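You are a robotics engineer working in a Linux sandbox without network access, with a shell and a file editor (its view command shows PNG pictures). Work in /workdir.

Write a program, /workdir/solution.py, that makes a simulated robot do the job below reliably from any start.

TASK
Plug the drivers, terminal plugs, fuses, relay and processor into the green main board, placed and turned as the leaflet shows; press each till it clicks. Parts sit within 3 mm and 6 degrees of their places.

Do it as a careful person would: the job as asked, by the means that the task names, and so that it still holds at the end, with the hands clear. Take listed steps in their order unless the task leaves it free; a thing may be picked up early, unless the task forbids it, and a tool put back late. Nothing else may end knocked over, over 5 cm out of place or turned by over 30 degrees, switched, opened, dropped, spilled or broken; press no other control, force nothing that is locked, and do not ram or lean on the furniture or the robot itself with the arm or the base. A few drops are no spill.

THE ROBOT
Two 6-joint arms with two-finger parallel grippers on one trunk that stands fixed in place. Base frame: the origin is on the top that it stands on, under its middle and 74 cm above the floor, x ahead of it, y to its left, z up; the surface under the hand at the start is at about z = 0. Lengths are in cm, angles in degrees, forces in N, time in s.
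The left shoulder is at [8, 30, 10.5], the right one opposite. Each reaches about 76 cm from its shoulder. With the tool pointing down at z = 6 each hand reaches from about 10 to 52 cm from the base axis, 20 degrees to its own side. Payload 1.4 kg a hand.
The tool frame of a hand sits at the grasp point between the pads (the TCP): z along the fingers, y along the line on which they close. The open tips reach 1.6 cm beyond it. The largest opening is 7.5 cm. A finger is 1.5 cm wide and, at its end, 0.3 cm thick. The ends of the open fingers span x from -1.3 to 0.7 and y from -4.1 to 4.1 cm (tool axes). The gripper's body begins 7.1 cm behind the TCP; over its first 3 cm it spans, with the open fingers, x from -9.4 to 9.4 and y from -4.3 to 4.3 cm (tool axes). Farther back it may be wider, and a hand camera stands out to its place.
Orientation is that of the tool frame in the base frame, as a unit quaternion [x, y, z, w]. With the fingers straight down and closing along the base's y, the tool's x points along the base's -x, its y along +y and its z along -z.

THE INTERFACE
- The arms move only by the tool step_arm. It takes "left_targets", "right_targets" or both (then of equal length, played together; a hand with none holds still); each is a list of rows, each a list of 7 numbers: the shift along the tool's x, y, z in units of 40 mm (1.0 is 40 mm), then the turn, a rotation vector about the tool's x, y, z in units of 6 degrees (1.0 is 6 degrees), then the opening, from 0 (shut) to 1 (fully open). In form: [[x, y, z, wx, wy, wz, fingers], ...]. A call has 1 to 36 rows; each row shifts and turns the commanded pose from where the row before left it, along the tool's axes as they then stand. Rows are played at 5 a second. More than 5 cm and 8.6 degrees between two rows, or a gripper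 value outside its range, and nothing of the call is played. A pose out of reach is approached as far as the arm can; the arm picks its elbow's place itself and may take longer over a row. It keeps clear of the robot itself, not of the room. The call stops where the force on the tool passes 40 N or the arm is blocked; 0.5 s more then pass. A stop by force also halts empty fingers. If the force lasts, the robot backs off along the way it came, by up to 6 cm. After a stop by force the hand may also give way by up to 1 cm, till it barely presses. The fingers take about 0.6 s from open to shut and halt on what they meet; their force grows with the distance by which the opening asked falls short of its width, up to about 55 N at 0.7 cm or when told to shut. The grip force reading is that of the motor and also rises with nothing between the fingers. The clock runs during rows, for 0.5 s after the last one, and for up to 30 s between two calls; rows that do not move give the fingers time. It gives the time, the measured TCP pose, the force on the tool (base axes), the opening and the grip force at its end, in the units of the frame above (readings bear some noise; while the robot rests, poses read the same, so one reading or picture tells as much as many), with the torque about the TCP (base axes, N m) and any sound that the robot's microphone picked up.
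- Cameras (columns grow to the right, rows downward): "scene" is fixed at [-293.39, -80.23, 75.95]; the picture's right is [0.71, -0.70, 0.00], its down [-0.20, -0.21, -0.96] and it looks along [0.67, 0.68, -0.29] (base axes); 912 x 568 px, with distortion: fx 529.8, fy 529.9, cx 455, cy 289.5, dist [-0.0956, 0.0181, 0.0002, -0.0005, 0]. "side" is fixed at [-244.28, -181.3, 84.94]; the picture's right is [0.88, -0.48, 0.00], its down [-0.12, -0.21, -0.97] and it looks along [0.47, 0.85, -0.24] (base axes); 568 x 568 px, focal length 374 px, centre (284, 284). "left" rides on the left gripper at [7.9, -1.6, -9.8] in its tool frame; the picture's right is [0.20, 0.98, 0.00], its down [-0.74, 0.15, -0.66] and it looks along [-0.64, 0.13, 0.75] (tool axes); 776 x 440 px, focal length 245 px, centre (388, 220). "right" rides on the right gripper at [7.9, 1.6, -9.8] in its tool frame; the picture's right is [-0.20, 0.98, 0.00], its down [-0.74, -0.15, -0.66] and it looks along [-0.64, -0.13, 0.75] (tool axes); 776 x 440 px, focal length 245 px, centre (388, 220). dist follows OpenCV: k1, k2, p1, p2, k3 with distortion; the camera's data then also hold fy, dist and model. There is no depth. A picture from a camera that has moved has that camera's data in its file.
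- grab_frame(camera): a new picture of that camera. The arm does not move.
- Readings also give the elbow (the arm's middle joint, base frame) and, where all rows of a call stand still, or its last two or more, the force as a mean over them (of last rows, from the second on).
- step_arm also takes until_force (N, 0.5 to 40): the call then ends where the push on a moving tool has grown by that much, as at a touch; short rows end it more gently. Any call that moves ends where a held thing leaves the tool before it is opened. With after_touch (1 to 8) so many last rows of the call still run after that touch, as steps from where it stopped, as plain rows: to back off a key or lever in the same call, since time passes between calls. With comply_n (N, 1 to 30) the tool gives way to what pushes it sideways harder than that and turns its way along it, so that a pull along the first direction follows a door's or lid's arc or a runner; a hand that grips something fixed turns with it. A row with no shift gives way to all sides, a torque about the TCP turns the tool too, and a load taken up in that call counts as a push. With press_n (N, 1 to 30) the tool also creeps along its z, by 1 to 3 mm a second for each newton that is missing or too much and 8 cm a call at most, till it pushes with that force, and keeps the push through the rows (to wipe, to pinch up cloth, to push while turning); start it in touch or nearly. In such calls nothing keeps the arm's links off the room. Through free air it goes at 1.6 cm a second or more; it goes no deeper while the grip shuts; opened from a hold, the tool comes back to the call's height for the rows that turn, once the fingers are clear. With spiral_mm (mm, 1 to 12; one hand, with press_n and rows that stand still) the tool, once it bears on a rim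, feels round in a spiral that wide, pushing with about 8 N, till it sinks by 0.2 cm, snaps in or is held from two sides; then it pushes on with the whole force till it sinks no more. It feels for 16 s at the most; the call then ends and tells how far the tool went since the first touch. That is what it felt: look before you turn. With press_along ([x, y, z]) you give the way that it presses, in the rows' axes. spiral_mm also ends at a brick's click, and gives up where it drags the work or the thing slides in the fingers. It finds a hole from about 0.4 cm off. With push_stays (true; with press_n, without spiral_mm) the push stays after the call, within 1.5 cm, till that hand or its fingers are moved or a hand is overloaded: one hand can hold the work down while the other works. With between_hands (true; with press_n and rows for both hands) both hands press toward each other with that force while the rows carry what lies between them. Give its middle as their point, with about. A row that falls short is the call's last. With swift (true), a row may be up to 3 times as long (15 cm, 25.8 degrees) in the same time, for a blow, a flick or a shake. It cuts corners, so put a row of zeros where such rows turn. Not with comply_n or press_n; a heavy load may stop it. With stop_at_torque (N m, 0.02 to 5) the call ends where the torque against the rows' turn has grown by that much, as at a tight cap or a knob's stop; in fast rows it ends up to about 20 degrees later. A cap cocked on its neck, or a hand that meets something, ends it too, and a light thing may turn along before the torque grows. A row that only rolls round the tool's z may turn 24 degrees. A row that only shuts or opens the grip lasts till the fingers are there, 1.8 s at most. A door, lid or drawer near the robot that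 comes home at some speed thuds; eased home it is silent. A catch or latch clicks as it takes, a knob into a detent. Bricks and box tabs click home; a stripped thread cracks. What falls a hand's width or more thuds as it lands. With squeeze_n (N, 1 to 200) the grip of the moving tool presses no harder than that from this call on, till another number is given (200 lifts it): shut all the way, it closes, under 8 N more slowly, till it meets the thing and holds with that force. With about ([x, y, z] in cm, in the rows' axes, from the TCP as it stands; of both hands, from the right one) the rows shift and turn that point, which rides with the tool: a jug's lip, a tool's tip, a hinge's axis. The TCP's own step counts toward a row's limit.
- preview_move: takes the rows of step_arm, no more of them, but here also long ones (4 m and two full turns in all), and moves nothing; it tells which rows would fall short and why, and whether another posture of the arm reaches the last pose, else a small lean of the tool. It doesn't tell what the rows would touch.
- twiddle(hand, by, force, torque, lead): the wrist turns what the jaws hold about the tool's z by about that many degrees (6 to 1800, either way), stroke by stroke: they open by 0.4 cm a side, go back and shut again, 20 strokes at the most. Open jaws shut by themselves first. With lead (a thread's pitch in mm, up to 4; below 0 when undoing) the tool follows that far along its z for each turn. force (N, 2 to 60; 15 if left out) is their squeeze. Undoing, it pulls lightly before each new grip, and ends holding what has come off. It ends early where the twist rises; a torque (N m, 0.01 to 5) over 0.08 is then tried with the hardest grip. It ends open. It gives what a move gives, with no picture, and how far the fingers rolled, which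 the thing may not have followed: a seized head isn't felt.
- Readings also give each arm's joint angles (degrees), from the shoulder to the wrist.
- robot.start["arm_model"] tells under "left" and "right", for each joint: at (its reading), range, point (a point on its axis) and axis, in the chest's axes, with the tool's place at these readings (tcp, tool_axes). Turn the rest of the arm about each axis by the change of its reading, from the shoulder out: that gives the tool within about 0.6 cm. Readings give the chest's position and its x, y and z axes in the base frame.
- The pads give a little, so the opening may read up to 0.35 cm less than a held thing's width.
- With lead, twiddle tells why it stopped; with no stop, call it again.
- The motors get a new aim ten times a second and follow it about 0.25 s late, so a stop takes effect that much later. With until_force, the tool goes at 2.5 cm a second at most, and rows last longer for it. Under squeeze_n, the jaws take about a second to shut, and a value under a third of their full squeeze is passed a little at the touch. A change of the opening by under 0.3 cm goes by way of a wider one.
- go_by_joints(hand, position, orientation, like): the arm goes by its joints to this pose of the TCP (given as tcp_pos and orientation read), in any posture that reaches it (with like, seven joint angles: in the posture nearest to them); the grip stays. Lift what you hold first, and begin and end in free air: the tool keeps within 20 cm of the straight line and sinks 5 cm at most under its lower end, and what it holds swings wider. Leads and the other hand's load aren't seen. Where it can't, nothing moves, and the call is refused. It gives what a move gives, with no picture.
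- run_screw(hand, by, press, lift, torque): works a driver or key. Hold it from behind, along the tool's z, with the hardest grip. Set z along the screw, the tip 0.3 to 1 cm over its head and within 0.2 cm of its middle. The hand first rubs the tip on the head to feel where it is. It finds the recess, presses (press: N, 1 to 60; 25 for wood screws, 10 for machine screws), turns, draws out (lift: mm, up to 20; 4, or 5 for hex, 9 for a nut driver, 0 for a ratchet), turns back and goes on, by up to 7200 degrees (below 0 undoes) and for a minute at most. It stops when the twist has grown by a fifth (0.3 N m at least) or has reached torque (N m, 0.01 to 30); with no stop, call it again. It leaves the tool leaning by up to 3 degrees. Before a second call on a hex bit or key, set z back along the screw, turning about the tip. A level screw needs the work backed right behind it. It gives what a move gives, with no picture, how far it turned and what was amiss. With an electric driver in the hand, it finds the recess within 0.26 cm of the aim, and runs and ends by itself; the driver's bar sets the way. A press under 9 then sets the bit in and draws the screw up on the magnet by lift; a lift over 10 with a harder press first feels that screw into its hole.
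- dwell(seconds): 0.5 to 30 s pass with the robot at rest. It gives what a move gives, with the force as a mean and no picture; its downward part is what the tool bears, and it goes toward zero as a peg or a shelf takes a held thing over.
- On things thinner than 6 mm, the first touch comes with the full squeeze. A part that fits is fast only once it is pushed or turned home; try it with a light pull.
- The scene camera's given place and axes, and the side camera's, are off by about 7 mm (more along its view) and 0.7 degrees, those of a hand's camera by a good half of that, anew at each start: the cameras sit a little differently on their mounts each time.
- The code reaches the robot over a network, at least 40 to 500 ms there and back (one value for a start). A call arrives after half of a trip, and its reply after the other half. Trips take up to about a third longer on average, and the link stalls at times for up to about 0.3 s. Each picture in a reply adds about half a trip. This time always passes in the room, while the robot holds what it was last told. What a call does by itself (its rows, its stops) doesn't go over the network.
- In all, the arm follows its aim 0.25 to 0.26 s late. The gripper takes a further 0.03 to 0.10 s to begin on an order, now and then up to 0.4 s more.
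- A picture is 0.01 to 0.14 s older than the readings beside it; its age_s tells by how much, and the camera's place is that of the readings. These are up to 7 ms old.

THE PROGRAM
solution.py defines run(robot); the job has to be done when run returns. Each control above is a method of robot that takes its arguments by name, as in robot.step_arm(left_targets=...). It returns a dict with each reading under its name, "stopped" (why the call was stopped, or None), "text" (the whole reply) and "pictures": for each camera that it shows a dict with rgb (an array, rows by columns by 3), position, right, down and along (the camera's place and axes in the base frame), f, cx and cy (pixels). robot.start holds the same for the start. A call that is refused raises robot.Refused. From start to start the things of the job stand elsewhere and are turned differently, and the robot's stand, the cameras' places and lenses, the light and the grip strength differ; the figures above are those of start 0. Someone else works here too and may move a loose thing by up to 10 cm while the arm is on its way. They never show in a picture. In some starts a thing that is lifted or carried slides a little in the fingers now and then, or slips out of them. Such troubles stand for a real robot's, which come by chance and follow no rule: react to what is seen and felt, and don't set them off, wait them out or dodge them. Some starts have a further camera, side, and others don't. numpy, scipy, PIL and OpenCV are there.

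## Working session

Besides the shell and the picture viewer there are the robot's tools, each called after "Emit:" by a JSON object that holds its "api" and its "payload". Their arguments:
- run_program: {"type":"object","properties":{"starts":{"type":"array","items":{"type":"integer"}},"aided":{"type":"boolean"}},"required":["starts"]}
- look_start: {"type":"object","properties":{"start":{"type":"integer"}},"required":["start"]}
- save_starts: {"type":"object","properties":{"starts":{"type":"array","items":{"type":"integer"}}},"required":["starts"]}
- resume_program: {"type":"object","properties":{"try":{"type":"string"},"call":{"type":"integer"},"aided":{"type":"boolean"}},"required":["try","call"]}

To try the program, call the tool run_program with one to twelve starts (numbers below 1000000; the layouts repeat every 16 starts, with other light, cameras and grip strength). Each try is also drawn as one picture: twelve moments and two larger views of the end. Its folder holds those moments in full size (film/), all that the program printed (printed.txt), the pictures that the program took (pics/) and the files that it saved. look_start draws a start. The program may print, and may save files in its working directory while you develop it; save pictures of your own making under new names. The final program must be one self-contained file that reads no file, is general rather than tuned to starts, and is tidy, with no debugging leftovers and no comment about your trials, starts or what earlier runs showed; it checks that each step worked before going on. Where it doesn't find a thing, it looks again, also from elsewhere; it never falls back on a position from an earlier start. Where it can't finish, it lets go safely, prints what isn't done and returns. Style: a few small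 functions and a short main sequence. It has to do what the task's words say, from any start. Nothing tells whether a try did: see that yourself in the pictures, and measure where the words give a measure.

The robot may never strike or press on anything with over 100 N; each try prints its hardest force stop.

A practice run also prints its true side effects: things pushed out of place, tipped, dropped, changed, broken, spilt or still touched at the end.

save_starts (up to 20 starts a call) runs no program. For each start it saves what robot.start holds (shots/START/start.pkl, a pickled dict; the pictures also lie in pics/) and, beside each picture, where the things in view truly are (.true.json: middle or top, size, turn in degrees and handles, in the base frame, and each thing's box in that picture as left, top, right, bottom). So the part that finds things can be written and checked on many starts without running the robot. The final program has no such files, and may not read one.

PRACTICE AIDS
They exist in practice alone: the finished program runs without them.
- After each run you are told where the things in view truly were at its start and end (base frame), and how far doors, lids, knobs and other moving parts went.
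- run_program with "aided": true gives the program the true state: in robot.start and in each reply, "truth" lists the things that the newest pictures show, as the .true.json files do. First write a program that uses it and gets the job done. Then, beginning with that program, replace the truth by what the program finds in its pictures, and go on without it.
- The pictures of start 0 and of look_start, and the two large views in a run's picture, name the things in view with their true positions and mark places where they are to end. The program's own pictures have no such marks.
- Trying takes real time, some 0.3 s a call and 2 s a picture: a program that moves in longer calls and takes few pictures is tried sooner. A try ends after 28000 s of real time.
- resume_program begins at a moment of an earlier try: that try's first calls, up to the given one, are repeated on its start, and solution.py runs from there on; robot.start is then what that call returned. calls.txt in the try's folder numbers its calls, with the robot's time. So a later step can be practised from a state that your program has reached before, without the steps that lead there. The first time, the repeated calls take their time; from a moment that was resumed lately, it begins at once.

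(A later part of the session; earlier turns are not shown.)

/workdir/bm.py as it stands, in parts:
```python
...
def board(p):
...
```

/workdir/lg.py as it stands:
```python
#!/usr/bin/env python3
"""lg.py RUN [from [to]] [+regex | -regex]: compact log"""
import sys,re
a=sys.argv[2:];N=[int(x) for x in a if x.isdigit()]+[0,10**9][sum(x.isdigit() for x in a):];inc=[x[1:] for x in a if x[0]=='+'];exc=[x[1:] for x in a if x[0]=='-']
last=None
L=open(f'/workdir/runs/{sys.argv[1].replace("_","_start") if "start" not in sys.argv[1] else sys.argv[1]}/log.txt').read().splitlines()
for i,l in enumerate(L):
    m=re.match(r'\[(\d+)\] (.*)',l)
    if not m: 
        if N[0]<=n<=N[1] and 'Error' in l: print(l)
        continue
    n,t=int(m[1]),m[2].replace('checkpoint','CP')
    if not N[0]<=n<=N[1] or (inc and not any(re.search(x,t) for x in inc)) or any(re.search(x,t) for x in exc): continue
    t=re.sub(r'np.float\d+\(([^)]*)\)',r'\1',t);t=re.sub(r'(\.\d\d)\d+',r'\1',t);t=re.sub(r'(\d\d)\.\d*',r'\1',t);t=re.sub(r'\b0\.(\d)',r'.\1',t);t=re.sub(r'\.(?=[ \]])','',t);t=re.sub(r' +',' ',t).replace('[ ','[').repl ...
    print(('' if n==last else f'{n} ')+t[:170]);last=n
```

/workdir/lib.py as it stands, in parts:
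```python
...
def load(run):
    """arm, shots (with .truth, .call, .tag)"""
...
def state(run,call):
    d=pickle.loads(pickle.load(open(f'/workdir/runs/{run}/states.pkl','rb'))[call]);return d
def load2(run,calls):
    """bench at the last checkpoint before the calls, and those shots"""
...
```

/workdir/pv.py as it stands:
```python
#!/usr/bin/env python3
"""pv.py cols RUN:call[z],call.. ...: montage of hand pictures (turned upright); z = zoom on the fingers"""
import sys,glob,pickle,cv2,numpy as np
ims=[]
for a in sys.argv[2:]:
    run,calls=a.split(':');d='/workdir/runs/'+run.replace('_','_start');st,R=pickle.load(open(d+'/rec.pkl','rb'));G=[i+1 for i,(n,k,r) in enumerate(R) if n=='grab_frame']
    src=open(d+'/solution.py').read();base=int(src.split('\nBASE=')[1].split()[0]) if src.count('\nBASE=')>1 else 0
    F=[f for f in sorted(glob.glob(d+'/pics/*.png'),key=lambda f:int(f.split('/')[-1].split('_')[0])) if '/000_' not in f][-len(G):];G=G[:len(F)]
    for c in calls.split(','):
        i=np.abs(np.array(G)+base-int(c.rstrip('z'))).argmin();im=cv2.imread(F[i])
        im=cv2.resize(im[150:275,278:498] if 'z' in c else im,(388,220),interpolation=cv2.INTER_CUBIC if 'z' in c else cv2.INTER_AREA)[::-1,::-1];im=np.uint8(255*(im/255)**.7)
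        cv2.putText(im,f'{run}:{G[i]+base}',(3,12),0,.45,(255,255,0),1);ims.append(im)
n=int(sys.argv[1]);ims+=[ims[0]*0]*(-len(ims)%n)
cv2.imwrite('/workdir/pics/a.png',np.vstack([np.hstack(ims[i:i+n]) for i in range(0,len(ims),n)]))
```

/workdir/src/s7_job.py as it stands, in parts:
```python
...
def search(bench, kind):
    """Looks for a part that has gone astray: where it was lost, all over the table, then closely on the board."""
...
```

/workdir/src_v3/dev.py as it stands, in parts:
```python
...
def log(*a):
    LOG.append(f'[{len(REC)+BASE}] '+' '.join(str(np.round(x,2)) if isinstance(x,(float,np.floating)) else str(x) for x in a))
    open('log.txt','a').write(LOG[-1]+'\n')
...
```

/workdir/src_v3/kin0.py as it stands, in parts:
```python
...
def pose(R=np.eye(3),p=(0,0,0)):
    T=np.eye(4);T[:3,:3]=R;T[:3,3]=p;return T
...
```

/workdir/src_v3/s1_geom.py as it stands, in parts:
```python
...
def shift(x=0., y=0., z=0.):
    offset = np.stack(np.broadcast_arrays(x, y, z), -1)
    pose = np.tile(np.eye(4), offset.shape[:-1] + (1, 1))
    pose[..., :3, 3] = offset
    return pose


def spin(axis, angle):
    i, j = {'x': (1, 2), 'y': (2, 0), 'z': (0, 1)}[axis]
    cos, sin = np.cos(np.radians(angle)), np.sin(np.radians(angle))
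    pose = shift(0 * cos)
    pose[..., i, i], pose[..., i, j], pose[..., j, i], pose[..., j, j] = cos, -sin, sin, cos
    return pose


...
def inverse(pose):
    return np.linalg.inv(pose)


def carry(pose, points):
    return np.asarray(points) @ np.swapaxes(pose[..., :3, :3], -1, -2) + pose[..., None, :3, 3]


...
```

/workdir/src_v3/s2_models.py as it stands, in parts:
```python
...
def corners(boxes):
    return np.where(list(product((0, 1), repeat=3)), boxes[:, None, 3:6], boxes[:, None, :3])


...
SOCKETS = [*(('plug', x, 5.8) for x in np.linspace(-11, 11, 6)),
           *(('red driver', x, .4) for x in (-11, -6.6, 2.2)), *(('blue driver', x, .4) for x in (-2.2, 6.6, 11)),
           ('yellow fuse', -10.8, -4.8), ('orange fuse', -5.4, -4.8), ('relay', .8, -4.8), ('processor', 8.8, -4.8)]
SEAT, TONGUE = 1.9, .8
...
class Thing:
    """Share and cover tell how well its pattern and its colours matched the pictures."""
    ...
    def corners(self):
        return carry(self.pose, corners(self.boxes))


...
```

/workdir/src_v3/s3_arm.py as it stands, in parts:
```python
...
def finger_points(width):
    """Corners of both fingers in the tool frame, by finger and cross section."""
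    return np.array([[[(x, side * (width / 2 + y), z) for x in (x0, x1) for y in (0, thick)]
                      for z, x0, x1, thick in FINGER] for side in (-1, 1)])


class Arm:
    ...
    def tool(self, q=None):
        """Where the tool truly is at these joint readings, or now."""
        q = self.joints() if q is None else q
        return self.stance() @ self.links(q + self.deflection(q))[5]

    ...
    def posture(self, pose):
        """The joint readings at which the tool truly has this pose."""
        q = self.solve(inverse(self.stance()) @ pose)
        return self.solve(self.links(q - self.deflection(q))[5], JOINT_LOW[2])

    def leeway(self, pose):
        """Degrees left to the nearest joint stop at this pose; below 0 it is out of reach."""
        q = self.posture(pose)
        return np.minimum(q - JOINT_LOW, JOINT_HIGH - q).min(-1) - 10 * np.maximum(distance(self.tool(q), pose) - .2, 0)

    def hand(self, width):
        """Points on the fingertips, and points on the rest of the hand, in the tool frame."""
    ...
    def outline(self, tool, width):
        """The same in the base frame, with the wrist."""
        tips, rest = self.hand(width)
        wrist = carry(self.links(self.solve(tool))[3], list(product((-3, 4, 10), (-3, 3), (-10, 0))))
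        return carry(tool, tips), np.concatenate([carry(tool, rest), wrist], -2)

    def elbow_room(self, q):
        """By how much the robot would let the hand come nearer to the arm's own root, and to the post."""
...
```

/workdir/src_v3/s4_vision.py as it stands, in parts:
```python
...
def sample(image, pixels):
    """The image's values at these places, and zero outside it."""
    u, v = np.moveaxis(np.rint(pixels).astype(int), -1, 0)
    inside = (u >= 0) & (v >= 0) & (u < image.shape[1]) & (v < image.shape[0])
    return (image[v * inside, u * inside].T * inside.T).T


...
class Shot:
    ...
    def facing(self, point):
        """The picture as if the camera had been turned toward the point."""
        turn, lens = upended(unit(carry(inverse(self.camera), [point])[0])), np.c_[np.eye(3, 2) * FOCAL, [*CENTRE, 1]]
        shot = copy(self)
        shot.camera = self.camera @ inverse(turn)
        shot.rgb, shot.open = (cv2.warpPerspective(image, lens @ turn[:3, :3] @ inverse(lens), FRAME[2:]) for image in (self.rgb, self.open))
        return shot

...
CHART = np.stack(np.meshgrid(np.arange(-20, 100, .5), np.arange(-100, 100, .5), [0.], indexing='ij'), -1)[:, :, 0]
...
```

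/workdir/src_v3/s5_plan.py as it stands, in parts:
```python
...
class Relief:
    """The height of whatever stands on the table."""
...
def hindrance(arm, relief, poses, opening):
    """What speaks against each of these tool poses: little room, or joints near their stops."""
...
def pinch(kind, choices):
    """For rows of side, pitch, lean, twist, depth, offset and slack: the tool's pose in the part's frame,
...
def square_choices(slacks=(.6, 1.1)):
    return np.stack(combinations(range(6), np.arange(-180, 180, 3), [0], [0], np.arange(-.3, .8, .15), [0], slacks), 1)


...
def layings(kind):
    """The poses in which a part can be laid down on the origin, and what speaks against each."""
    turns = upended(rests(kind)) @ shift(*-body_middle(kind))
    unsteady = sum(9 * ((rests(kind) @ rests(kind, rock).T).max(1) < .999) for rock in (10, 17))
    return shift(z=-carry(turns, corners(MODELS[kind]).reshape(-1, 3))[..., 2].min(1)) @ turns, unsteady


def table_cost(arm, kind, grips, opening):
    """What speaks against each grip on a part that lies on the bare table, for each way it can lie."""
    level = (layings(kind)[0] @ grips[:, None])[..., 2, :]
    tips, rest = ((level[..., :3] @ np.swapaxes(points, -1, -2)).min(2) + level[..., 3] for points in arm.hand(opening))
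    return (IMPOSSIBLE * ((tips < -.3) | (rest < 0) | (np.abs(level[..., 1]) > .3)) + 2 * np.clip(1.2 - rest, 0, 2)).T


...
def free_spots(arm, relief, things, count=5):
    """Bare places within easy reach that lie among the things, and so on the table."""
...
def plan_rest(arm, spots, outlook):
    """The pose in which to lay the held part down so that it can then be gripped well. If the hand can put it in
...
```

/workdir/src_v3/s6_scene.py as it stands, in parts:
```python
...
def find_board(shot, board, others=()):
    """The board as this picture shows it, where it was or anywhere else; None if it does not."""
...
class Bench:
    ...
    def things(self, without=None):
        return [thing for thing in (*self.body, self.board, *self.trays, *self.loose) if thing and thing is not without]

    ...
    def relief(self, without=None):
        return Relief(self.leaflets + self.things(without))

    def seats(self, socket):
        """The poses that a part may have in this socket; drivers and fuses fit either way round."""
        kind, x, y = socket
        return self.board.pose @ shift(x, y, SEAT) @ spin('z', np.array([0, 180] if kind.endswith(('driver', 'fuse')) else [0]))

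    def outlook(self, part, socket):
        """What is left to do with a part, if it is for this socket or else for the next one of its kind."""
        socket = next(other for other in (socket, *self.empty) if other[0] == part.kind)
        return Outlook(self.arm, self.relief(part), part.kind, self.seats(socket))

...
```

```bash
cd /workdir && export OMP_NUM_THREADS=1 && cat > /tmp/t.py <<'EOF'
from lib import *
b,_=load2('036_4',[410]);arm=b.arm;o=b.outlook(arm.held,SOCKETS[12]);L,u=layings('yellow fuse')
print(L[:,2,:],u,o.when_laid)
g=inverse(arm.held.pose);print(g,table_cost(arm,'yellow fuse',g[None],np.array([4.8])))
G=pinch('yellow fuse',np.array([[4,-48,0,0,0,0,1.1],[4,36,0,0,.15,0,1.1]]));print(G[0][0],table_cost(arm,'yellow fuse',G[0],G[2]+2))
for i,l in enumerate(L):
    P=shift(42,-25,.3)@spin('z',np.arange(0,360,15))@l@g
    print(i,(l@g)[2],hindrance(arm,Relief([]),P,4.8).round()[::2],carry(l@g,arm.hand(4.8)[0])[:,2].min(),carry(l@g,arm.hand(4.8)[1])[:,2].min())
C=square_choices([1.1]);T=table_cost(arm,'yellow fuse',o.grips,o.opening)
for i in range(len(L)):
    for j in np.argsort(T[i]+o.when_gripped)[:12:3]: print(i,C[j],T[i,j].round(1),o.when_gripped[j].round(1),T[:,j].round(1))
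EOF
python3 - < /tmp/t.py
```

```text
[[-1.    0.    0.    1.43]
 [ 0.   -1.    0.    0.38]
 [ 0.    0.   -1.    2.88]
 [ 0.    1.    0.    0.38]
 [ 1.    0.    0.    1.43]] [9 0 0 0 9] [46.79 71.88 67.19 71.88 46.79]
[[-0.67  0.    0.74 -1.07]
 [ 0.74 -0.01  0.67 -1.09]
 [ 0.01  1.    0.    1.46]
 [ 0.    0.    0.    1.  ]] [[102.5]
 [  0. ]
 [104. ]
 [104. ]
 [104. ]]
[[-0.67  0.    0.74 -1.19]
 [ 0.74  0.    0.67 -1.07]
 [-0.    1.   -0.    1.44]
 [ 0.    0.    0.    1.  ]] [[  2.16 104.  ]
 [  0.     2.05]
 [104.   104.  ]
 [104.   104.  ]
 [104.     1.29]]
0 [ 0.67 -0.   -0.74  2.5 ] [  2.   2. 307. 320. 313.   2.   2. 304. 315. 323. 321. 310.] 0.9356803947204477 -0.051827612586847316
1 [-0.74  0.01 -0.67  1.47] [  0. 310. 317. 322. 318. 312. 304.   0.   0.   0.   0.   0.] -0.03946967846088789 1.3162549214250099
2 [-0.01 -1.   -0.    1.42] [628. 644. 650. 647. 633. 616. 606. 614. 620. 616. 608. 615.] -2.1265049242620835 -3.4127175919161767
3 [ 0.74 -0.01  0.67 -0.71] [633. 630. 628. 627. 627. 629. 631. 636. 644. 648. 648. 642.] -3.755681245656816 -20.02921101056116
4 [-0.67  0.    0.74  0.35] [630. 638. 651. 657. 654. 644. 631. 629. 633. 632. 632. 633.] -1.1092170932825736 -14.596787721112072
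0 [  0.  -51.    0.    0.    0.3   0.    1.1] 1.4 18.4 [  1.4 104.  104.  104.  104. ]
0 [  0.  -51.    0.    0.    0.    0.    1.1] 0.9 19.4 [  0.9 104.  104.  104.  104. ]
0 [  0.  -48.    0.    0.    0.    0.    1.1] 2.2 18.6 [  2.2 104.  104.  104.  104. ]
0 [  0.  -54.    0.    0.    0.3   0.    1.1] 0.2 23.2 [  0.2 104.  104.  104.  104. ]
1 [  5.  129.    0.    0.    0.3   0.    1.1] 1.9 52.0 [104.    1.9 104.  104.    1.4]
1 [   5.  -144.     0.     0.     0.3    0.     1.1] 2.3 52.1 [  1.5   2.3 104.  104.  104. ]
1 [  5.   129.     0.     0.     0.15   0.     1.1 ] 1.7 53.7 [104.    1.7 104.  104.    1.2]
1 [   5.   -144.      0.      0.      0.15    0.      1.1 ] 2.0 54.5 [  1.3   2.  104.  104.  104. ]
2 [  0.   129.     0.     0.    -0.15   0.     1.1 ] 0.0 49.2 [104.  104.    0.  104.    0.7]
2 [  2.  129.    0.    0.   -0.3   0.    1.1] 0.0 49.3 [  0.5 104.    0.  104.  104. ]
2 [  0.   129.     0.     0.     0.15   0.     1.1 ] 0.4 49.1 [104.  104.    0.4 104.    1.2]
2 [   0.  -144.     0.     0.    -0.3    0.     1.1] 0.0 49.5 [  0.8 104.    0.  104.  104. ]
3 [  4.  129.    0.    0.    0.3   0.    1.1] 1.9 52.0 [104.  104.  104.    1.9   1.4]
3 [   4.  -144.     0.     0.     0.3    0.     1.1] 2.3 52.1 [  1.5 104.  104.    2.3 104. ]
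3 [  4.   129.     0.     0.     0.15   0.     1.1 ] 1.7 53.7 [104.  104.  104.    1.7   1.2]
3 [   4.   -144.      0.      0.      0.15    0.      1.1 ] 2.0 54.5 [  1.3 104.  104.    2.  104. ]
4 [  2.  -51.    0.    0.    0.3   0.    1.1] 1.4 18.4 [104.  104.  104.  104.    1.4]
4 [  2.  -51.    0.    0.    0.    0.    1.1] 0.9 19.4 [104.  104.  104.  104.    0.9]
4 [  2.  -48.    0.    0.    0.    0.    1.1] 2.2 18.6 [104.  104.  104.  104.    2.2]
4 [  2.  -54.    0.    0.    0.3   0.    1.1] 0.2 23.2 [104.  104.  104.  104.    0.2]
```

```bash
cd /workdir && export OMP_NUM_THREADS=1 && ./lg.py 036_13 524 660 +'grip |rest|SETB' -"at grip" | cut -c1-110 | awk 'NR%3!=1'; ./lg.py 036_5 160 237 +'grip |rest|SETB|last look' -"at grip" | cut -c1-170; ./lg.py 036_9 169 250 +'grip |rest|SETB|last look' -"at grip" | cut -c1-170;cat > /tmp/t.py <<'EOF'
from lib import *
import lib
def spots2(arm, relief, things, count=16):
    places = CHART[::2, ::2].reshape(-1, 3)
    edges = ConvexHull(np.vstack([thing.corners.reshape(-1, 3)[:, :2] for thing in things])).equations
    room = sample(cv2.distanceTransform(np.uint8(relief.fine == 0), cv2.DIST_L2, 5), (places[:, :2] - relief.CORNER) / relief.CELL) * relief.CELL
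    room = np.minimum(room, 2 - (places[:, :2] @ edges[:, :2].T + edges[:, 2]).max(1))
    value = np.minimum(room, 7) + 5 * np.minimum(room, 4) - np.maximum(np.abs(np.linalg.norm((places - arm.foot)[:, :2], axis=1) - 36) - 6, 0) / 3
    value -= np.linalg.norm(places - arm.tool()[:3, 3], axis=1) / 40
    for _ in range(count):
        spot = places[value.argmax()]
        yield spot
        value[np.linalg.norm(places - spot, axis=1) < 4] = -np.inf
for run,c,s in (('036_4',410,12),('036_4',463,12),('036_9',771,13),('036_9',789,13),('036_9',853,13)):
    b,_=load2(run,[c]);arm=b.arm;o=b.outlook(arm.held,SOCKETS[s]);print(run,c,o.when_laid)
    t=time.time();plan_rest(arm,free_spots(arm,b.relief(),b.things()),o);t1=time.time()
    S=list(spots2(arm,b.relief(),b.things()));print(np.array(S)[:,:2].astype(int).tolist());plan_rest(arm,S,o);print(t1-t,time.time()-t1)
EOF
python3 - < /tmp/t.py
```

```text
528 grip 53 .8 [1 93 0 0 .3 0 1.1] tilt 3.0 [21 14 116 52 92 -106]
536 rest 41 up [0 1 0] [45 -37] [-11 42 73 70 90 6]
547 grip 45 8.69 [4 36 0 0 .15 0 1.1] tilt 36 [9 47 79 73 123 -60]
556 rest 17 up [1 0 0] [48 -22] [-6 39 84 67 36 -98]
566 grip 7.72 3.56 [2 36 0 0 -.3 0 1.1] tilt 54 [15 6 139 -16 100 9]
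573 rest 17 up [-1 0 0] [47 -22] [16 4 141 -16 103 11]
583 grip 7.72 3.56 [2 36 0 0 -.3 0 1.1] tilt 54 [16 5 140 -16 102 11]
591 rest 17 up [-1 0 0] [46 -22] [17 2 142 -15 103 12]
601 grip 7.72 3.56 [2 36 0 0 -.3 0 1.1] tilt 54 [16 3 143 -17 101 10]
608 rest 17 up [-1 0 0] [45 -22] [17 0 144 -16 104 12]
618 grip 7.72 3.56 [2 36 0 0 -.3 0 1.1] tilt 54 [17 0 145 -17 102 11]
640 grip 2.75 .2 [0 -18 0 0 .6 0 1.1] tilt 18 [-40 53 48 68 104 49]
160 grip 39 2.41 [0 -141 0 0 -.3 0 1.1] tilt 32 [36 6 121 59 58 -98]
164 grip 36 1.01 [2 135 0 0 .3 0 1.1] tilt 22 [70 18 114 61 109 -54]
166 last look [-.26 -.03 .02 -.02 -.09 -1.06] plug at [22 9.31 1.52] r 27 up [-.92 -.02 -.38] yaw -125 sh .79 cv .49 | d [-.39 -.43 -.18] tilt 112/143 dyaw 2
171 rest 22 up [0 0 -1] [37 50] [-18 31 92 69 135 107]
177 grip 25 3.53 [2 -141 0 0 -.3 0 1.1] tilt 39 [-55 42 85 72 56 60]
181 grip 25 3.53 [2 -141 0 0 -.3 0 1.1] tilt 39 [-55 43 85 72 56 61]
183 last look [-.06 -.19 .05 -.02 0 -1.12] plug at [36 50 1.35] r 37 up [0 0 -1] yaw 120 sh .66 cv .34 | d [-.12 -.12 .05] tilt 180/180 dyaw 0
189 rest 21 up [1 0 0] [31 47] [-48 -9 148 3 55 -35]
196 grip 25 .1 [2 -114 0 0 .75 0 1.1] tilt 24 [-35 5 125 31 77 -33]
200 grip 25 .1 [2 -114 0 0 .75 0 1.1] tilt 24 [-35 5 125 31 78 -31]
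202 last look [.03 .06 .05 .02 -.14 -.82] plug at [32 46 1.13] r 32 up [1 0 0] yaw -171 sh .81 cv .63 | d [-.08 .04 .03] tilt 90/90 dyaw 9
207 rest 4.41 up [1 0 0] [38 48] [-28 29 93 67 114 109]
213 grip 3.56 2.63 [0 39 0 0 -.3 0 1.1] tilt 51 [-51 28 100 60 40 -99]
217 grip 3.56 2.63 [0 39 0 0 -.3 0 1.1] tilt 51 [-51 28 100 60 40 -99]
219 last look [-.12 .01 -.04 -.08 -.28 .59] plug at [37 49 1.03] r 37 up [1 0 -0] yaw 164 sh .93 cv .48 | d [-.13 .03 -.07] tilt 90/90 dyaw -151
237 grip 2.55 .8 [2 -9 0 0 .3 0 1.1] tilt 26 [-19 56 46 52 91 4]
grip 2.81 .8 [2 -12 0 0 .3 0 1.1] tilt 12 [20 48 58 65 97 33]
grip 4.36 1.1 [0 -24 0 0 .15 0 1.1] tilt 24 [-1 52 49 62 107 42]
169 grip 40 1.78 [1 78 0 0 0 0 1.1] tilt 12 [-39 4 121 40 98 42]
173 grip 39 1.1 [1 96 0 0 .15 0 1.1] tilt 6.0 [-46 18 107 54 87 37]
175 last look [.1 .07 .07 -.62 0 .37] plug at [28 -47 .84] r 28 up [0 1 -.01] yaw -170 sh .88 cv .81 | d [.04 .07 .14] tilt 91/90 dyaw -0
181 rest 27 up [0 1 0] [15 8.56] [69 31 88 56 82 86]
188 grip 31 9.82 [4 126 0 0 -.3 0 1.1] tilt 54 [79 1 144 -25 92 5]
192 grip 31 9.82 [4 126 0 0 -.3 0 1.1] tilt 54 [79 1 144 -25 93 6]
194 last look [.05 -.19 .15 .48 -.12 .35] plug at [14 8.69 .94] r 40 up [-.01 1 0] yaw -105 sh .93 cv .46 | d [-.04 -.14 .24] tilt 90/90 dyaw -0
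199 rest 23 up [1 0 0] [20 7.36] [50 52 64 75 56 62]
206 grip 25 .1 [2 -114 0 0 .75 0 1.1] tilt 24 [68 22 101 27 86 -4]
210 grip 25 .1 [2 -114 0 0 .75 0 1.1] tilt 24 [68 22 101 27 86 -3]
212 last look [-.02 -.1 .03 .2 -.02 -.06] plug at [20 8.6 1.12] r 41 up [1 0 0] yaw -96 sh .79 cv .66 | d [-.05 .07 .02] tilt 90/90 dyaw 10
217 rest 4.0 up [1 0 0] [40 -39] [-18 24 98 60 67 -107]
223 grip 3.69 1.87 [0 39 0 0 -.15 0 1.1] tilt 51 [6 23 106 53 140 102]
227 grip 3.69 1.87 [0 39 0 0 -.15 0 1.1] tilt 51 [6 24 106 53 140 102]
229 last look [.05 .19 -.08 -.11 -.08 1.15] plug at [40 -38 1] r 35 up [1 0 -0] yaw 127 sh .97 cv .48 | d [-.03 .21 -.1] tilt 90/90 dyaw -143
249 grip 1.36 .8 [2 12 0 0 .3 0 1.1] tilt 11 [47 21 101 63 94 -24]
grip 9.27 7.48 [3 27 0 0 .15 0 1.1] tilt 29 [68 38 82 84 88 77]
grip 11 7.47 [1 -33 0 0 0 0 1.1] tilt 27 [40 53 51 82 113 18]
036_4 410 [46.79 71.88 67.19 71.88 46.79]
rest 57.73 up [ 0. -1.  0.] [ 44.08 -22.59] [ 25.  13. 125.   8. 130.  41.]
[[45, -21], [42, -18], [48, -24], [39, -15], [31, 4], [36, -12], [14, 8], [11, 11], [28, 7], [17, 11], [51, -27], [22, 11], [7, 12], [32, 8], [3, 12], [12, 4]]
rest 57.73 up [ 0. -1.  0.] [ 50.08 -28.59] [ 12.  19. 118.   2. 123.  29.]
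0.19891715049743652 0.5567121505737305
036_4 463 [58.79 95.88 91.19 95.88 58.79]
rest 69.58 up [ 0. -1.  0.] [ 34.7 -13.3] [ 48.  21. 110.  51. 140.  91.]
[[46, -22], [43, -19], [40, -16], [49, -25], [37, -13], [31, 4], [15, 9], [11, 11], [28, 7], [19, 11], [25, 10], [7, 12], [12, 6], [15, 13], [32, 8], [3, 12]]
rest 69.58 up [ 0. -1.  0.] [ 35.7 -14.3] [ 46.  21. 111.  48. 140.  88.]
0.2163541316986084 0.5879843235015869
036_9 771 [34.45 59.8  54.99 59.8  34.45]
rest 45.57 up [ 0. -1.  0.] [ 41.78 -36.52] [  5.  15. 118.  32. 135.  78.]
[[40, -30], [40, -26], [40, -34], [40, -22], [40, -38], [40, -42], [21, 9], [17, 9], [13, 9], [25, 9], [9, 12], [15, 13], [29, 9], [5, 12], [19, 13], [1, 12]]
rest 20.45 up [1. 0. 0.] [19.92 14.59] [53. 48. 75. 58. 45. 82.]
0.29412221908569336 0.8806211948394775
036_9 789 [38.45 67.8  62.99 67.8  38.45]
rest 48.98 up [ 0. -1.  0.] [ 38.16 -22.  ] [ -4.  21. 108.  48.  43. -93.]
[[40, -36], [40, -40], [40, -32], [40, -28], [40, -24], [40, -20], [21, 9], [17, 9], [13, 9], [25, 9], [9, 12], [42, -44], [15, 13], [38, -44], [29, 9], [5, 12]]
rest 21.52 up [1. 0. 0.] [15.48 14.78] [58. 55. 63. 72. 47. 70.]
0.29920005798339844 0.848339319229126
036_9 853 [50.45 91.8  86.99 91.8  50.45]
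rest 60.17 up [-1.  0.  0.] [ 38.16 -42.  ] [ -0.  20. 111.  43. 144.  92.]
[[40, -42], [40, -38], [40, -34], [40, -30], [40, -26], [40, -22], [21, 9], [17, 9], [13, 9], [25, 9], [9, 12], [15, 13], [43, -45], [29, 9], [5, 12], [19, 13]]
rest 18.6 up [-1.  0.  0.] [19.92 14.59] [ 58.  43.  74.  60.  34. -92.]
0.21387767791748047 0.5957000255584717
```

```bash
cd /workdir && export OMP_NUM_THREADS=1 && ./lg.py 036_13 562 660 +'seat|hold|last look|at grip|SAYS' | cut -c1-170 | head -32; cat > /tmp/t.py <<'EOF'
from lib import *
b,_=load2('036_13',[573]);arm=b.arm;g=inverse(arm.held.pose);print(g,carry(g, finger_points(3)[:, :2].reshape(-1, 3))[..., 2].min(),TONGUE)
G=pinch('orange fuse',np.array([[2,36,0,0,-.3,0,1.1]]))[0][0];print(G)
for gg in (g,G):
  for seat in b.seats(SOCKETS[13]):
    P=(seat@gg)[None];r=b.relief();tips,hand=arm.outline(P,1.8);print(arm.leeway(P),arm.posture(P),r.room(tips,r.fine).min(),r.room(hand,r.medium).min(),arm.elbow_room(arm.posture(P)).ravel(),P[0,2,2])
EOF
python3 - < /tmp/t.py
```

```text
568 last look [.03 .11 .05 .13 -.03 .3] orange fuse at [47 -22 1.48] r 42 up [-1 0 -0] yaw 79 sh .87 cv .39 | d [.15 .29 -.06] tilt 90/90 dyaw -71
570 at grip [.1 -.02 0 0 .11 .07]
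573 hold [.03 -.03 .01] moved .04 share .56 width .75 tilt 90/89 dyaw -37
seat [104 121] True [-70 25 106 75 63 46]
575 hold [.01 -.01 -0] moved .01 share .79 width .75 tilt 90/90 dyaw 75
585 last look [.04 .14 .05 .2 0 .07] orange fuse at [46 -21 1.48] r 42 up [-1 0 -0] yaw 89 sh .92 cv .42 | d [.17 .37 -.05] tilt 90/90 dyaw -70
588 at grip [.01 -.01 -.05 .07 .12 -.22]
591 hold [-.1 -.09 -.1] moved .17 share .12 width .77 tilt 90/89 dyaw -24
hold slid [.34 -.08 .06] .51 -.01
seat [106 123] True [-70 25 106 75 63 46]
593 hold [-.27 .07 -.21] moved .35 share .76 width .77 tilt 90/90 dyaw -56
hold slid [-.25 .07 -.25] .75 .0
603 last look [.1 -.02 .06 .26 .06 .15] orange fuse at [45 -22 1.48] r 41 up [-1 0 0] yaw 104 sh .89 cv .42 | d [.19 .16 -.05] tilt 90/90 dyaw -66
605 at grip [.06 -.04 -.09 .19 -.02 -.19]
608 hold [-.05 -.11 -.06] moved .14 share .15 width .83 tilt 89/89 dyaw -36
hold slid [.34 -.07 .02] .51 -.02
seat [109 125] True [-70 25 106 75 63 47]
610 hold [-.26 .05 -.21] moved .33 share .73 width .83 tilt 90/90 dyaw 79
hold slid [-.23 .05 -.27] .72 -.0
620 last look [.06 .07 .06 .18 -.09 .16] orange fuse at [44 -21 1.48] r 40 up [-1 0 -0] yaw 62 sh .90 cv .42 | d [.1 .31 -.05] tilt 90/90 dyaw -85
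623 at grip [.01 -.01 -.07 .06 .06 -.1]
626 hold [.16 -.03 .09] moved .18 share .2 width .79 tilt 90/90 dyaw -60
hold slid [.24 -.02 .13] .64 -.02
seat [4.48 120] True [-70 25 106 75 63 46]
628 hold [-.16 -.05 -.13] moved .21 share .57 width .79 tilt 1/1 dyaw 0
hold slid [-.13 -.04 -.18] .57 -.0
631 hold [-.06 0 -.05] moved .08 share .7 width .79 tilt 1/0 dyaw 0
634 SAYS heard: snap
646 last look [-.14 -.08 -.12 .83 -.11 -.44] relay at [44 -63 1.35] r 51 up [-.01 0 1] yaw -89 sh .92 cv .56 | d [.05 .03 -.38] tilt 1/0 dyaw -0
650 at grip [.01 .05 -.02 .04 -.06 .11]
653 hold [.18 -.07 .2] moved .28 share .95 width 2.7 tilt 1/1 dyaw -1
hold slid [.16 -.07 .22] .96 .0
[[ 0.81 -0.    0.59 -1.14]
 [-0.   -1.   -0.   -0.03]
 [ 0.59 -0.   -0.81  3.27]
 [ 0.    0.    0.    1.  ]] 1.6538171664315093 0.8
[[ 0.81 -0.    0.59 -1.12]
 [-0.   -1.   -0.    0.  ]
 [ 0.59  0.   -0.81  3.38]
 [ 0.    0.    0.    1.  ]]
[10.85] [[-69.66  24.77 106.09  75.15  62.81  46.41]] 1.7340804899544597 -0.0030884148582721593 [12.31 44.63] -0.8084118550760413
[26.97] [[-11.91  10.19 125.67  59.03 124.25 -65.94]] 1.7313689352588009 -0.583768654830572 [11.46 36.88] -0.8070972669247513
[10.73] [[-69.62  24.51 106.12  75.27  62.88  46.43]] 1.8382142034464226 0.11061949658591264 [12.27 44.59] -0.809668262857999
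[26.79] [[-12.02  10.   125.53  59.21 124.17 -66.17]] 1.8368276227020903 -0.45277613071609935 [11.48 36.92] -0.8083564676332304
```

```bash
cd /workdir && for a in "036_2 291 325" "036_3 236 270" "036_9 395 430" "036_13 365 398" "036_5 341 371"; do echo == $a; ./lg.py $a +'last look|hold|sight|press 20|SAYS|check' | cut -c1-150 | head -15; ./lg.py $a +'^([0-9]+ )?grip' | tail -1; done
```

```text
== 036_2 291 325
291 check [(.67, .15)] [-.02 .03 -.01 .9 -.12 -.14] d [.03 .1 -.08] tilt 0/1 dyaw 1
298 last look [.17 0 .11 -.09 .14 .98] red driver at [64 19 1.19] r 59 up [0 0 1] yaw 67 sh .62 cv .49 | d [.24 .03 -.01] tilt 0/0 dyaw 1
303 hold [.01 .03 -.03] moved .04 share .84 width 2.0 tilt 1/1 dyaw 1
306 hold [.02 -.01 -.04] moved .01 share .75 width 2.0 tilt 0/0 dyaw 0
sight [-.04 .05 3.31 -.33 -.37 .02] .68 d [.27 -.12 -.07] tilt 0/0 dyaw 0
309 hold [.02 0 -0] moved .02 share .67 width 2.0 tilt 0/0 dyaw 1
sight [-.06 0 1.43 -.07 .06 .46] .68 d [.24 -.08 -.15] tilt 0/0 dyaw 0
314 press 20 [-2.0, .8, 22] [-.58 .13 -.17 .39 1.42 -.11]
317 hold [.03 0 -.01] moved .01 share .72 width 2.0 tilt 0/0 dyaw 1
sight [.08 .17 2.81 -.17 -.07 -.25] .68 d [.26 -.09 -.16] tilt 0/0 dyaw 1
319 hold [.02 0 -.01] moved .01 share .62 width 2.0 tilt 0/0 dyaw 0
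sight [.16 .01 1.29 -.1 -.34 -.1] .67 d [.19 -.13 -.09] tilt 0/0 dyaw -0
324 press 20 [-.9, .2, 20] [-.87 .16 -.11 .43 1.88 .34]
295 grip 6.44 2.1 [3 -33 0 0 0 0 1.1] tilt 33 [9 56 46 44 82 -10]
== 036_3 236 270
236 check [(.74, .26)] [.01 0 -.03 1.17 .27 .54] d [-.05 -.09 -.08] tilt 0/0 dyaw 0
243 last look [.36 -.05 .15 -.16 -.26 -.63] red driver at [57 59 1.23] r 59 up [0 0 1] yaw 132 sh .69 cv .47 | d [.56 -.08 .03] tilt 0/0 dyaw 0
248 hold [.02 .04 .01] moved .05 share .83 width 1.95 tilt 1/1 dyaw -1
250 hold [-.01 0 -.01] moved .01 share .7 width 1.95 tilt 0/1 dyaw -1
sight [-.14 -.18 3.52 .24 -.23 -.21] .7 d [.03 .1 -.16] tilt 0/1 dyaw -1
252 hold [-.01 0 -.03] moved .03 share .52 width 1.95 tilt 0/1 dyaw -2
sight [.02 -.17 1.16 .34 -.23 -.16] .46 d [.22 .21 -.12] tilt 0/1 dyaw -1
257 press 20 [1.2, .7, 21] [-.54 -.01 .1 -.32 .82 -.1]
260 hold [0 0 -0] moved .01 share .69 width 1.99 tilt 1/0 dyaw -1
sight [.1 .36 2.81 -.45 .76 -.24] .68 d [.05 .1 -.07] tilt 1/0 dyaw -0
262 hold [-.01 .01 -.03] moved .03 share .55 width 1.99 tilt 0/1 dyaw -1
sight [.09 -.18 1.21 .46 -.02 0] .46 d [.17 .27 -.16] tilt 0/1 dyaw -1
267 press 20 [-4.0, -.6, 24] [-.83 .02 .12 .17 1.95 -.57]
270 hold [0 .01 -0] moved .01 share .7 width 1.99 tilt 1/1 dyaw -1
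240 grip 7.73 3.21 [3 -33 0 0 -.15 0 1.1] tilt 33 [-28 55 49 46 97 9]
== 036_9 395 430
395 check [(.69, .16)] [0 .07 .06 2 .29 -.78] d [0 0 -.08] tilt 0/0 dyaw 1
402 last look [.65 .68 .32 .14 .73 .67] blue driver at [43 -.64 1.41] r 48 up [.01 0 1] yaw 167 sh .64 cv .68 | d [.6 .73 .21] tilt 1/0 dyaw -0
409 hold [-.22 -.05 -.21] moved .3 share .3 width 2.53 tilt 12/31 dyaw -5
hold slid [-.17 -.03 -.29] .31 -.0
412 hold [.03 .04 -.01] moved .04 share .51 width 2.53 tilt 0/37 dyaw 1
sight [.03 -.14 3.56 -.53 .42 -.04] .58 d [-.03 -.24 .38] tilt 1/37 dyaw 1
414 hold [.02 .08 -0] moved .07 share .58 width 2.51 tilt 0/37 dyaw 1
sight [-.03 .16 1.34 0 .19 .07] .43 d [.06 -.27 .36] tilt 0/37 dyaw 1
419 press 20 [-2.1, 1.4, 22] [-.15 -.1 .5 -.24 -.04 -.06]
422 hold [.01 -.04 -0] moved .04 share .4 width 2.51 tilt 1/37 dyaw -0
hold slid [.03 -.04 -.04] .4 -.0
sight [-.19 -.08 3.34 .86 .26 -0] .45 d [.1 -.21 .27] tilt 1/37 dyaw 0
424 hold [.01 -.01 -.01] moved .02 share .6 width 2.51 tilt 1/37 dyaw 0
sight [0 .09 1.3 .17 0 .13] .45 d [.08 -.2 .33] tilt 0/37 dyaw 0
429 press 20 [-1.6, .3, 24] [-.17 .02 .5 .1 -.22 .07]
399 grip 2.03 .8 [2 -3 0 0 .3 0 1.1] tilt 3.0 [34 55 43 74 91 50]
== 036_13 365 398
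365 check [(.45, .12)] [.07 -.03 -.13 -.24 -.72 -.51] d [.05 -.01 -.08] tilt 0/0 dyaw 0
371 last look [-.44 -.07 .13 .12 -.15 -1.42] blue driver at [18 -3.85 2.22] r 29 up [0 0 1] yaw 175 sh .35 cv .62 | d [-.37 .19 -.01] tilt 0/6 dyaw -2
377 hold [.29 -.01 .22] moved .36 share .43 width 2.54 tilt 0/5 dyaw -2
hold slid [.29 -.02 .22] .43 -.0
379 hold [.01 -.03 .01] moved .03 share .42 width 2.54 tilt 0/4 dyaw -1
hold slid [-.4 -.04 .06] .66 -.04
sight [.43 -.23 3.16 -.59 .29 .24] .6 d [.26 .48 -.52] tilt 1/4 dyaw -1
382 hold [-.01 .03 .03] moved .03 share .67 width 2.54 tilt 0/4 dyaw -1
sight [-.12 .01 1.32 -.39 .03 -.13] .65 d [.28 .42 -.55] tilt 0/4 dyaw -1
387 press 20 [.6, 1.3, 21] [.1 .38 .05 1.24 -.33 -.63]
390 hold [-.01 .04 .01] moved .04 share .67 width 2.55 tilt 1/4 dyaw -0
sight [.08 .19 2.25 .03 -.08 -.49] .61 d [.23 .48 -.52] tilt 0/4 dyaw -0
393 hold [-.02 .03 .02] moved .03 share .66 width 2.55 tilt 1/4 dyaw -1
sight [-.06 .04 1.26 -.02 .14 -.03] .64 d [.29 .49 -.62] tilt 0/4 dyaw -1
398 press 20 [-.8, 1.5, 19] [.13 .24 .02 .7 -.51 -.6]
369 grip 1.4 .8 [0 12 0 0 .3 0 1.1] tilt 12 [79 4 124 52 101 -96]
== 036_5 341 371
341 check [(.84, .03)] [.01 0 -.09 .48 -1.24 .3] d [.03 -.04 -.08] tilt 0/1 dyaw 0
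347 last look [-.22 .24 -.08 .66 .41 -.69] blue driver at [21 30 1.01] r 15 up [-.01 0 1] yaw -53 sh .40 cv .62 | d [-.21 .16 -.19] tilt 1/0 dyaw -0
352 hold [-.29 .07 -.25] moved .39 share .57 width 2.53 tilt 1/12 dyaw 1
hold slid [-.26 .07 -.3] .57 .0
354 hold [.01 -.04 -.06] moved .04 share .51 width 2.53 tilt 0/11 dyaw 1
sight [-.16 .1 3.39 -.24 -.06 -.36] .6 d [.02 .02 -.08] tilt 0/11 dyaw 1
356 hold [0 -.03 -.05] moved .04 share .47 width 2.53 tilt 0/11 dyaw 0
sight [-.08 .01 1.19 -.06 -.08 .31] .61 d [0 .03 -.09] tilt 0/11 dyaw 0
360 SAYS heard: snap
361 press 20 [-1.2, -.1, 20] [.28 .2 -.16 .88 -.74 .15]
366 check [(.06, .09)] [-.01 0 .06 -.81 1.01 .21] d [-.06 -.13 -.17] tilt 0/8 dyaw 0
368 check [(.3, .18)] [.05 0 .14 -1.82 1.88 .07] d [-.06 -.13 -.17] tilt 0/8 dyaw 0
370 check [(.17, .22)] [.05 .06 .06 .61 .05 .49] d [-.06 -.13 -.17] tilt 0/8 dyaw 0
grip 1.4 .8 [2 12 0 0 .3 0 1.1] tilt 12 [-1 20 103 67 82 44]
```

```bash
cd /workdir && cat > /tmp/t.py <<'EOF'
import re,glob,collections
rows=[]
for f in sorted(glob.glob('runs/036_*/log.txt')+glob.glob('runs/027_*/log.txt')):
    kind=''
    for l in open(f):
        m=re.search(r"checkpoint.*\('([a-z ]+)'",l)
        if m: kind=m[1]
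        if '] check ' in l:
            l=l.replace('np.float32','').replace('np.float64','')
            t=re.search(r'tilt \d+/([\d.]+) dyaw (-?\d+)',l);s=re.search(r'\[\(+(-?[\d.]+)',l[8:])
            if t: rows.append((f[5:-8],l.split()[0],kind,float(s[1]),float(t[1]),int(t[2])))
print(collections.Counter(round(r[4]) for r in rows))
for r in rows:
    if r[4]>=3: print(r)
for k in sorted({r[2] for r in rows}): print(k,sorted(round(r[3],2) for r in rows if r[2]==k and r[4]<3)[:14])
EOF
python3 /tmp/t.py; grep -h "hold \[" runs/036_*/log.txt runs/027_*/log.txt | python3 -c "
import sys,re,collections
D=collections.defaultdict(list)
for l in sys.stdin:
    m=re.search(r'width ([\d.]+).*tilt (\d+)/([\d.]+)',l)
    if m and int(m[2])<3: D[round(float(m[1])*5)/5].append(float(m[3]))
for w in sorted(D): print(w,len(D[w]),sorted(D[w])[::-1][:24])
"
```

```text
Counter({0: 162, 1: 56, 2: 11, 5: 6, 4: 6, 3: 6, 8: 3})
('027_start0', '[692]', 'blue driver', 0.2, 5.0, 0)
('027_start0', '[694]', 'blue driver', 0.24, 5.0, 0)
('027_start0', '[696]', 'blue driver', 0.53, 5.0, 0)
('027_start1', '[270]', 'red driver', 0.44, 4.0, 0)
('027_start1', '[396]', 'blue driver', 0.26, 5.0, 0)
('027_start1', '[398]', 'blue driver', 0.27, 5.0, 0)
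('027_start1', '[400]', 'blue driver', 0.28, 5.0, 0)
('027_start10', '[426]', 'red driver', 0.57, 3.0, 0)
('027_start10', '[454]', 'blue driver', 0.71, 3.0, 0)
('027_start12', '[908]', 'red driver', 0.58, 3.0, 0)
('027_start14', '[449]', 'blue driver', 0.31, 4.0, 1)
('027_start14', '[451]', 'blue driver', 0.67, 4.0, 1)
('027_start6', '[322]', 'red driver', 0.33, 4.0, 0)
('027_start6', '[324]', 'red driver', 0.81, 4.0, 0)
('027_start6', '[455]', 'blue driver', 0.42, 3.0, 0)
('036_start13', '[460]', 'blue driver', 0.48, 4.0, 0)
('036_start5', '[274]', 'red driver', 0.71, 3.0, 1)
('036_start5', '[366]', 'blue driver', 0.06, 8.0, 0)
('036_start5', '[368]', 'blue driver', 0.3, 8.0, 0)
('036_start5', '[370]', 'blue driver', 0.17, 8.0, 0)
('036_start8', '[483]', 'processor', 0.5, 3.0, 1)
blue driver [0.17, 0.26, 0.28, 0.29, 0.34, 0.45, 0.46, 0.48, 0.51, 0.51, 0.55, 0.59, 0.59, 0.6]
orange fuse [0.32, 0.55, 0.55, 0.58, 0.59, 0.6, 0.6, 0.64, 0.65, 0.72, 0.73, 0.74, 0.77, 0.81]
plug [0.61, 0.64, 0.69, 0.72, 0.73, 0.74, 0.74, 0.76, 0.76, 0.77, 0.77, 0.79, 0.79, 0.81]
processor [0.71, 0.72, 0.75, 0.79, 0.85, 0.86, 0.88, 0.9]
red driver [0.35, 0.41, 0.48, 0.53, 0.57, 0.57, 0.64, 0.67, 0.67, 0.7, 0.7, 0.7, 0.71, 0.72]
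relay [0.53, 0.57, 0.58, 0.59, 0.6, 0.6, 0.63, 0.63, 0.63, 0.65, 0.65, 0.69, 0.69]
yellow fuse [0.14, 0.3, 0.46, 0.46, 0.51, 0.52, 0.53, 0.53, 0.57, 0.6, 0.63, 0.71, 0.74, 0.85]
0.8 15 [1.0, 1.0, 1.0, 1.0, 1.0, 1.0, 1.0, 1.0, 1.0, 0.0, 0.0, 0.0, 0.0, 0.0, 0.0]
1.2 76 [2.0, 2.0, 2.0, 2.0, 1.0, 1.0, 1.0, 1.0, 1.0, 1.0, 1.0, 1.0, 1.0, 1.0, 1.0, 1.0, 1.0, 1.0, 1.0, 1.0, 1.0, 1.0, 1.0, 1.0]
1.4 60 [3.0, 2.0, 2.0, 1.0, 1.0, 1.0, 1.0, 1.0, 1.0, 1.0, 1.0, 1.0, 1.0, 1.0, 1.0, 1.0, 1.0, 1.0, 1.0, 1.0, 1.0, 1.0, 1.0, 1.0]
2.0 138 [16.0, 16.0, 16.0, 15.0, 6.0, 6.0, 6.0, 6.0, 6.0, 6.0, 6.0, 3.0, 3.0, 3.0, 3.0, 3.0, 2.0, 2.0, 2.0, 2.0, 2.0, 2.0, 2.0, 2.0]
2.2 158 [5.0, 5.0, 3.0, 3.0, 3.0, 3.0, 2.0, 2.0, 2.0, 2.0, 2.0, 2.0, 2.0, 2.0, 2.0, 2.0, 2.0, 2.0, 2.0, 2.0, 2.0, 2.0, 2.0, 2.0]
2.4 75 [11.0, 10.0, 10.0, 9.0, 9.0, 6.0, 5.0, 5.0, 5.0, 5.0, 5.0, 4.0, 4.0, 4.0, 4.0, 4.0, 3.0, 3.0, 3.0, 3.0, 2.0, 2.0, 2.0, 2.0]
2.6 118 [37.0, 37.0, 37.0, 37.0, 37.0, 36.0, 12.0, 11.0, 11.0, 10.0, 9.0, 7.0, 7.0, 6.0, 5.0, 5.0, 5.0, 5.0, 5.0, 5.0, 4.0, 4.0, 4.0, 4.0]
2.8 101 [22.0, 22.0, 7.0, 7.0, 3.0, 3.0, 3.0, 3.0, 2.0, 2.0, 2.0, 2.0, 2.0, 2.0, 2.0, 2.0, 2.0, 2.0, 2.0, 2.0, 2.0, 2.0, 2.0, 2.0]
3.4 4 [2.0, 2.0, 2.0, 2.0]
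4.4 3 [1.0, 1.0, 1.0]
4.6 2 [0.0, 0.0]
```

```bash
cd /workdir && export OMP_NUM_THREADS=1; ./lg.py 036_2 309 315 +press | cut -c1-120;  ./lg.py 036_3 252 258 +press | cut -c1-120; ./pv.py 4 036_2:309z,317z 036_3:252z,260z 036_9:402z,409z,412z,414z 036_5:347z,352z,354z,356z 036_13:371z,377z,379z,382z
```

```text
311 press 5 [-1.9, .9, 9.6] [-.16 .01 .52 -.49 .22 -.1]
312 press 10 [.5, .4, 14] [-.19 .03 .43 -.2 .26 -.12]
313 press 15 [.2, 1.3, 18] [-.27 .08 .36 -.18 .4 .01]
314 press 20 [-2.0, .8, 22] [-.58 .13 -.17 .39 1.42 -.11]
254 press 5 [.7, -1.4, 10] [-.14 -.03 .62 -.54 -.19 .22]
255 press 10 [-1.9, -.7, 14] [-.15 -.03 .56 -.7 -.37 .14]
256 press 15 [1.3, .7, 18] [-.27 -.12 .33 -.51 -.02 -.12]
257 press 20 [1.2, .7, 21] [-.54 -.01 .1 -.32 .82 -.1]
```

View /workdir/pics/a.png

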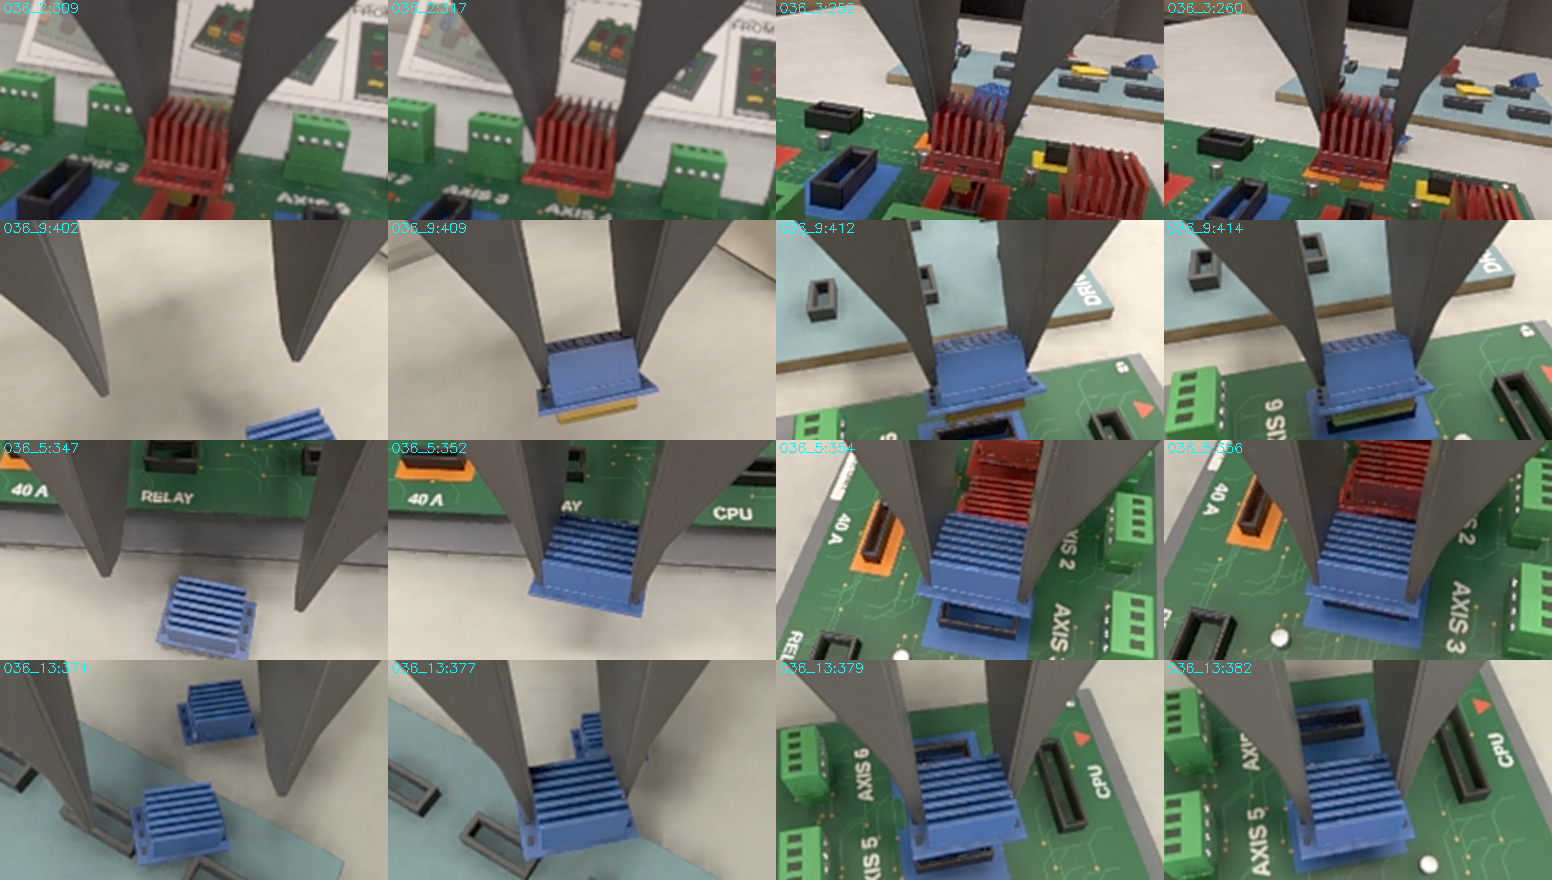

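```bash
cd /workdir && export OMP_NUM_THREADS=1 && cat > t30.py <<'EOF'
from lib import *
import lib
# collect check shots
data=[]
for f in sorted(glob.glob('runs/036_*/log.txt')+glob.glob('runs/027_*/log.txt')):
    run=f[5:-8].replace('start','');sock=None;groups={}
    for l in open(f):
        m=re.search(r"checkpoint (\d+).*(\('[a-z ]+'.*\))",l)
        if m: sock=eval(m[2].replace('np.float64',''));cp=int(m[1])
        if '] check ' in l:
            t=re.search(r'tilt \d+/([\d.]+) dyaw (-?\d+)',l)
            if t: groups.setdefault((cp,sock,float(t[1])),[]).append(int(l.split()[0][1:-1]))
    for (cp,sock,tilt),calls in groups.items():
        if tilt<2 and len(calls)==1 and ('driver' not in sock[0] and cp%4 or cp%2): continue
        S=pickle.load(open(f[:-7]+'states.pkl','rb'));board=Thing(*pickle.loads(S[cp])['board'])
        b,shots=load2(run,calls);part=Thing(sock[0],board.pose@shift(*sock[1:],SEAT));views=[]
        for s in shots:
            bd=find_board(s,board,[part]) or board
            s.camera=inverse(bd.pose)@s.camera;v=s.facing(Thing(sock[0],shift(*sock[1:],SEAT)).middle)
            views.append(dict(rgb=v.rgb,open=v.open,camera=v.camera,white=v.white))
        data.append((run,calls,sock,tilt,board.boxes,views))
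pickle.dump(data,open('checks.pkl','wb'));print(len(data))
EOF
time python3 t30.py
```

```text
94
real	1m43.830s
user	1m39.725s
sys	0m3.763s
```

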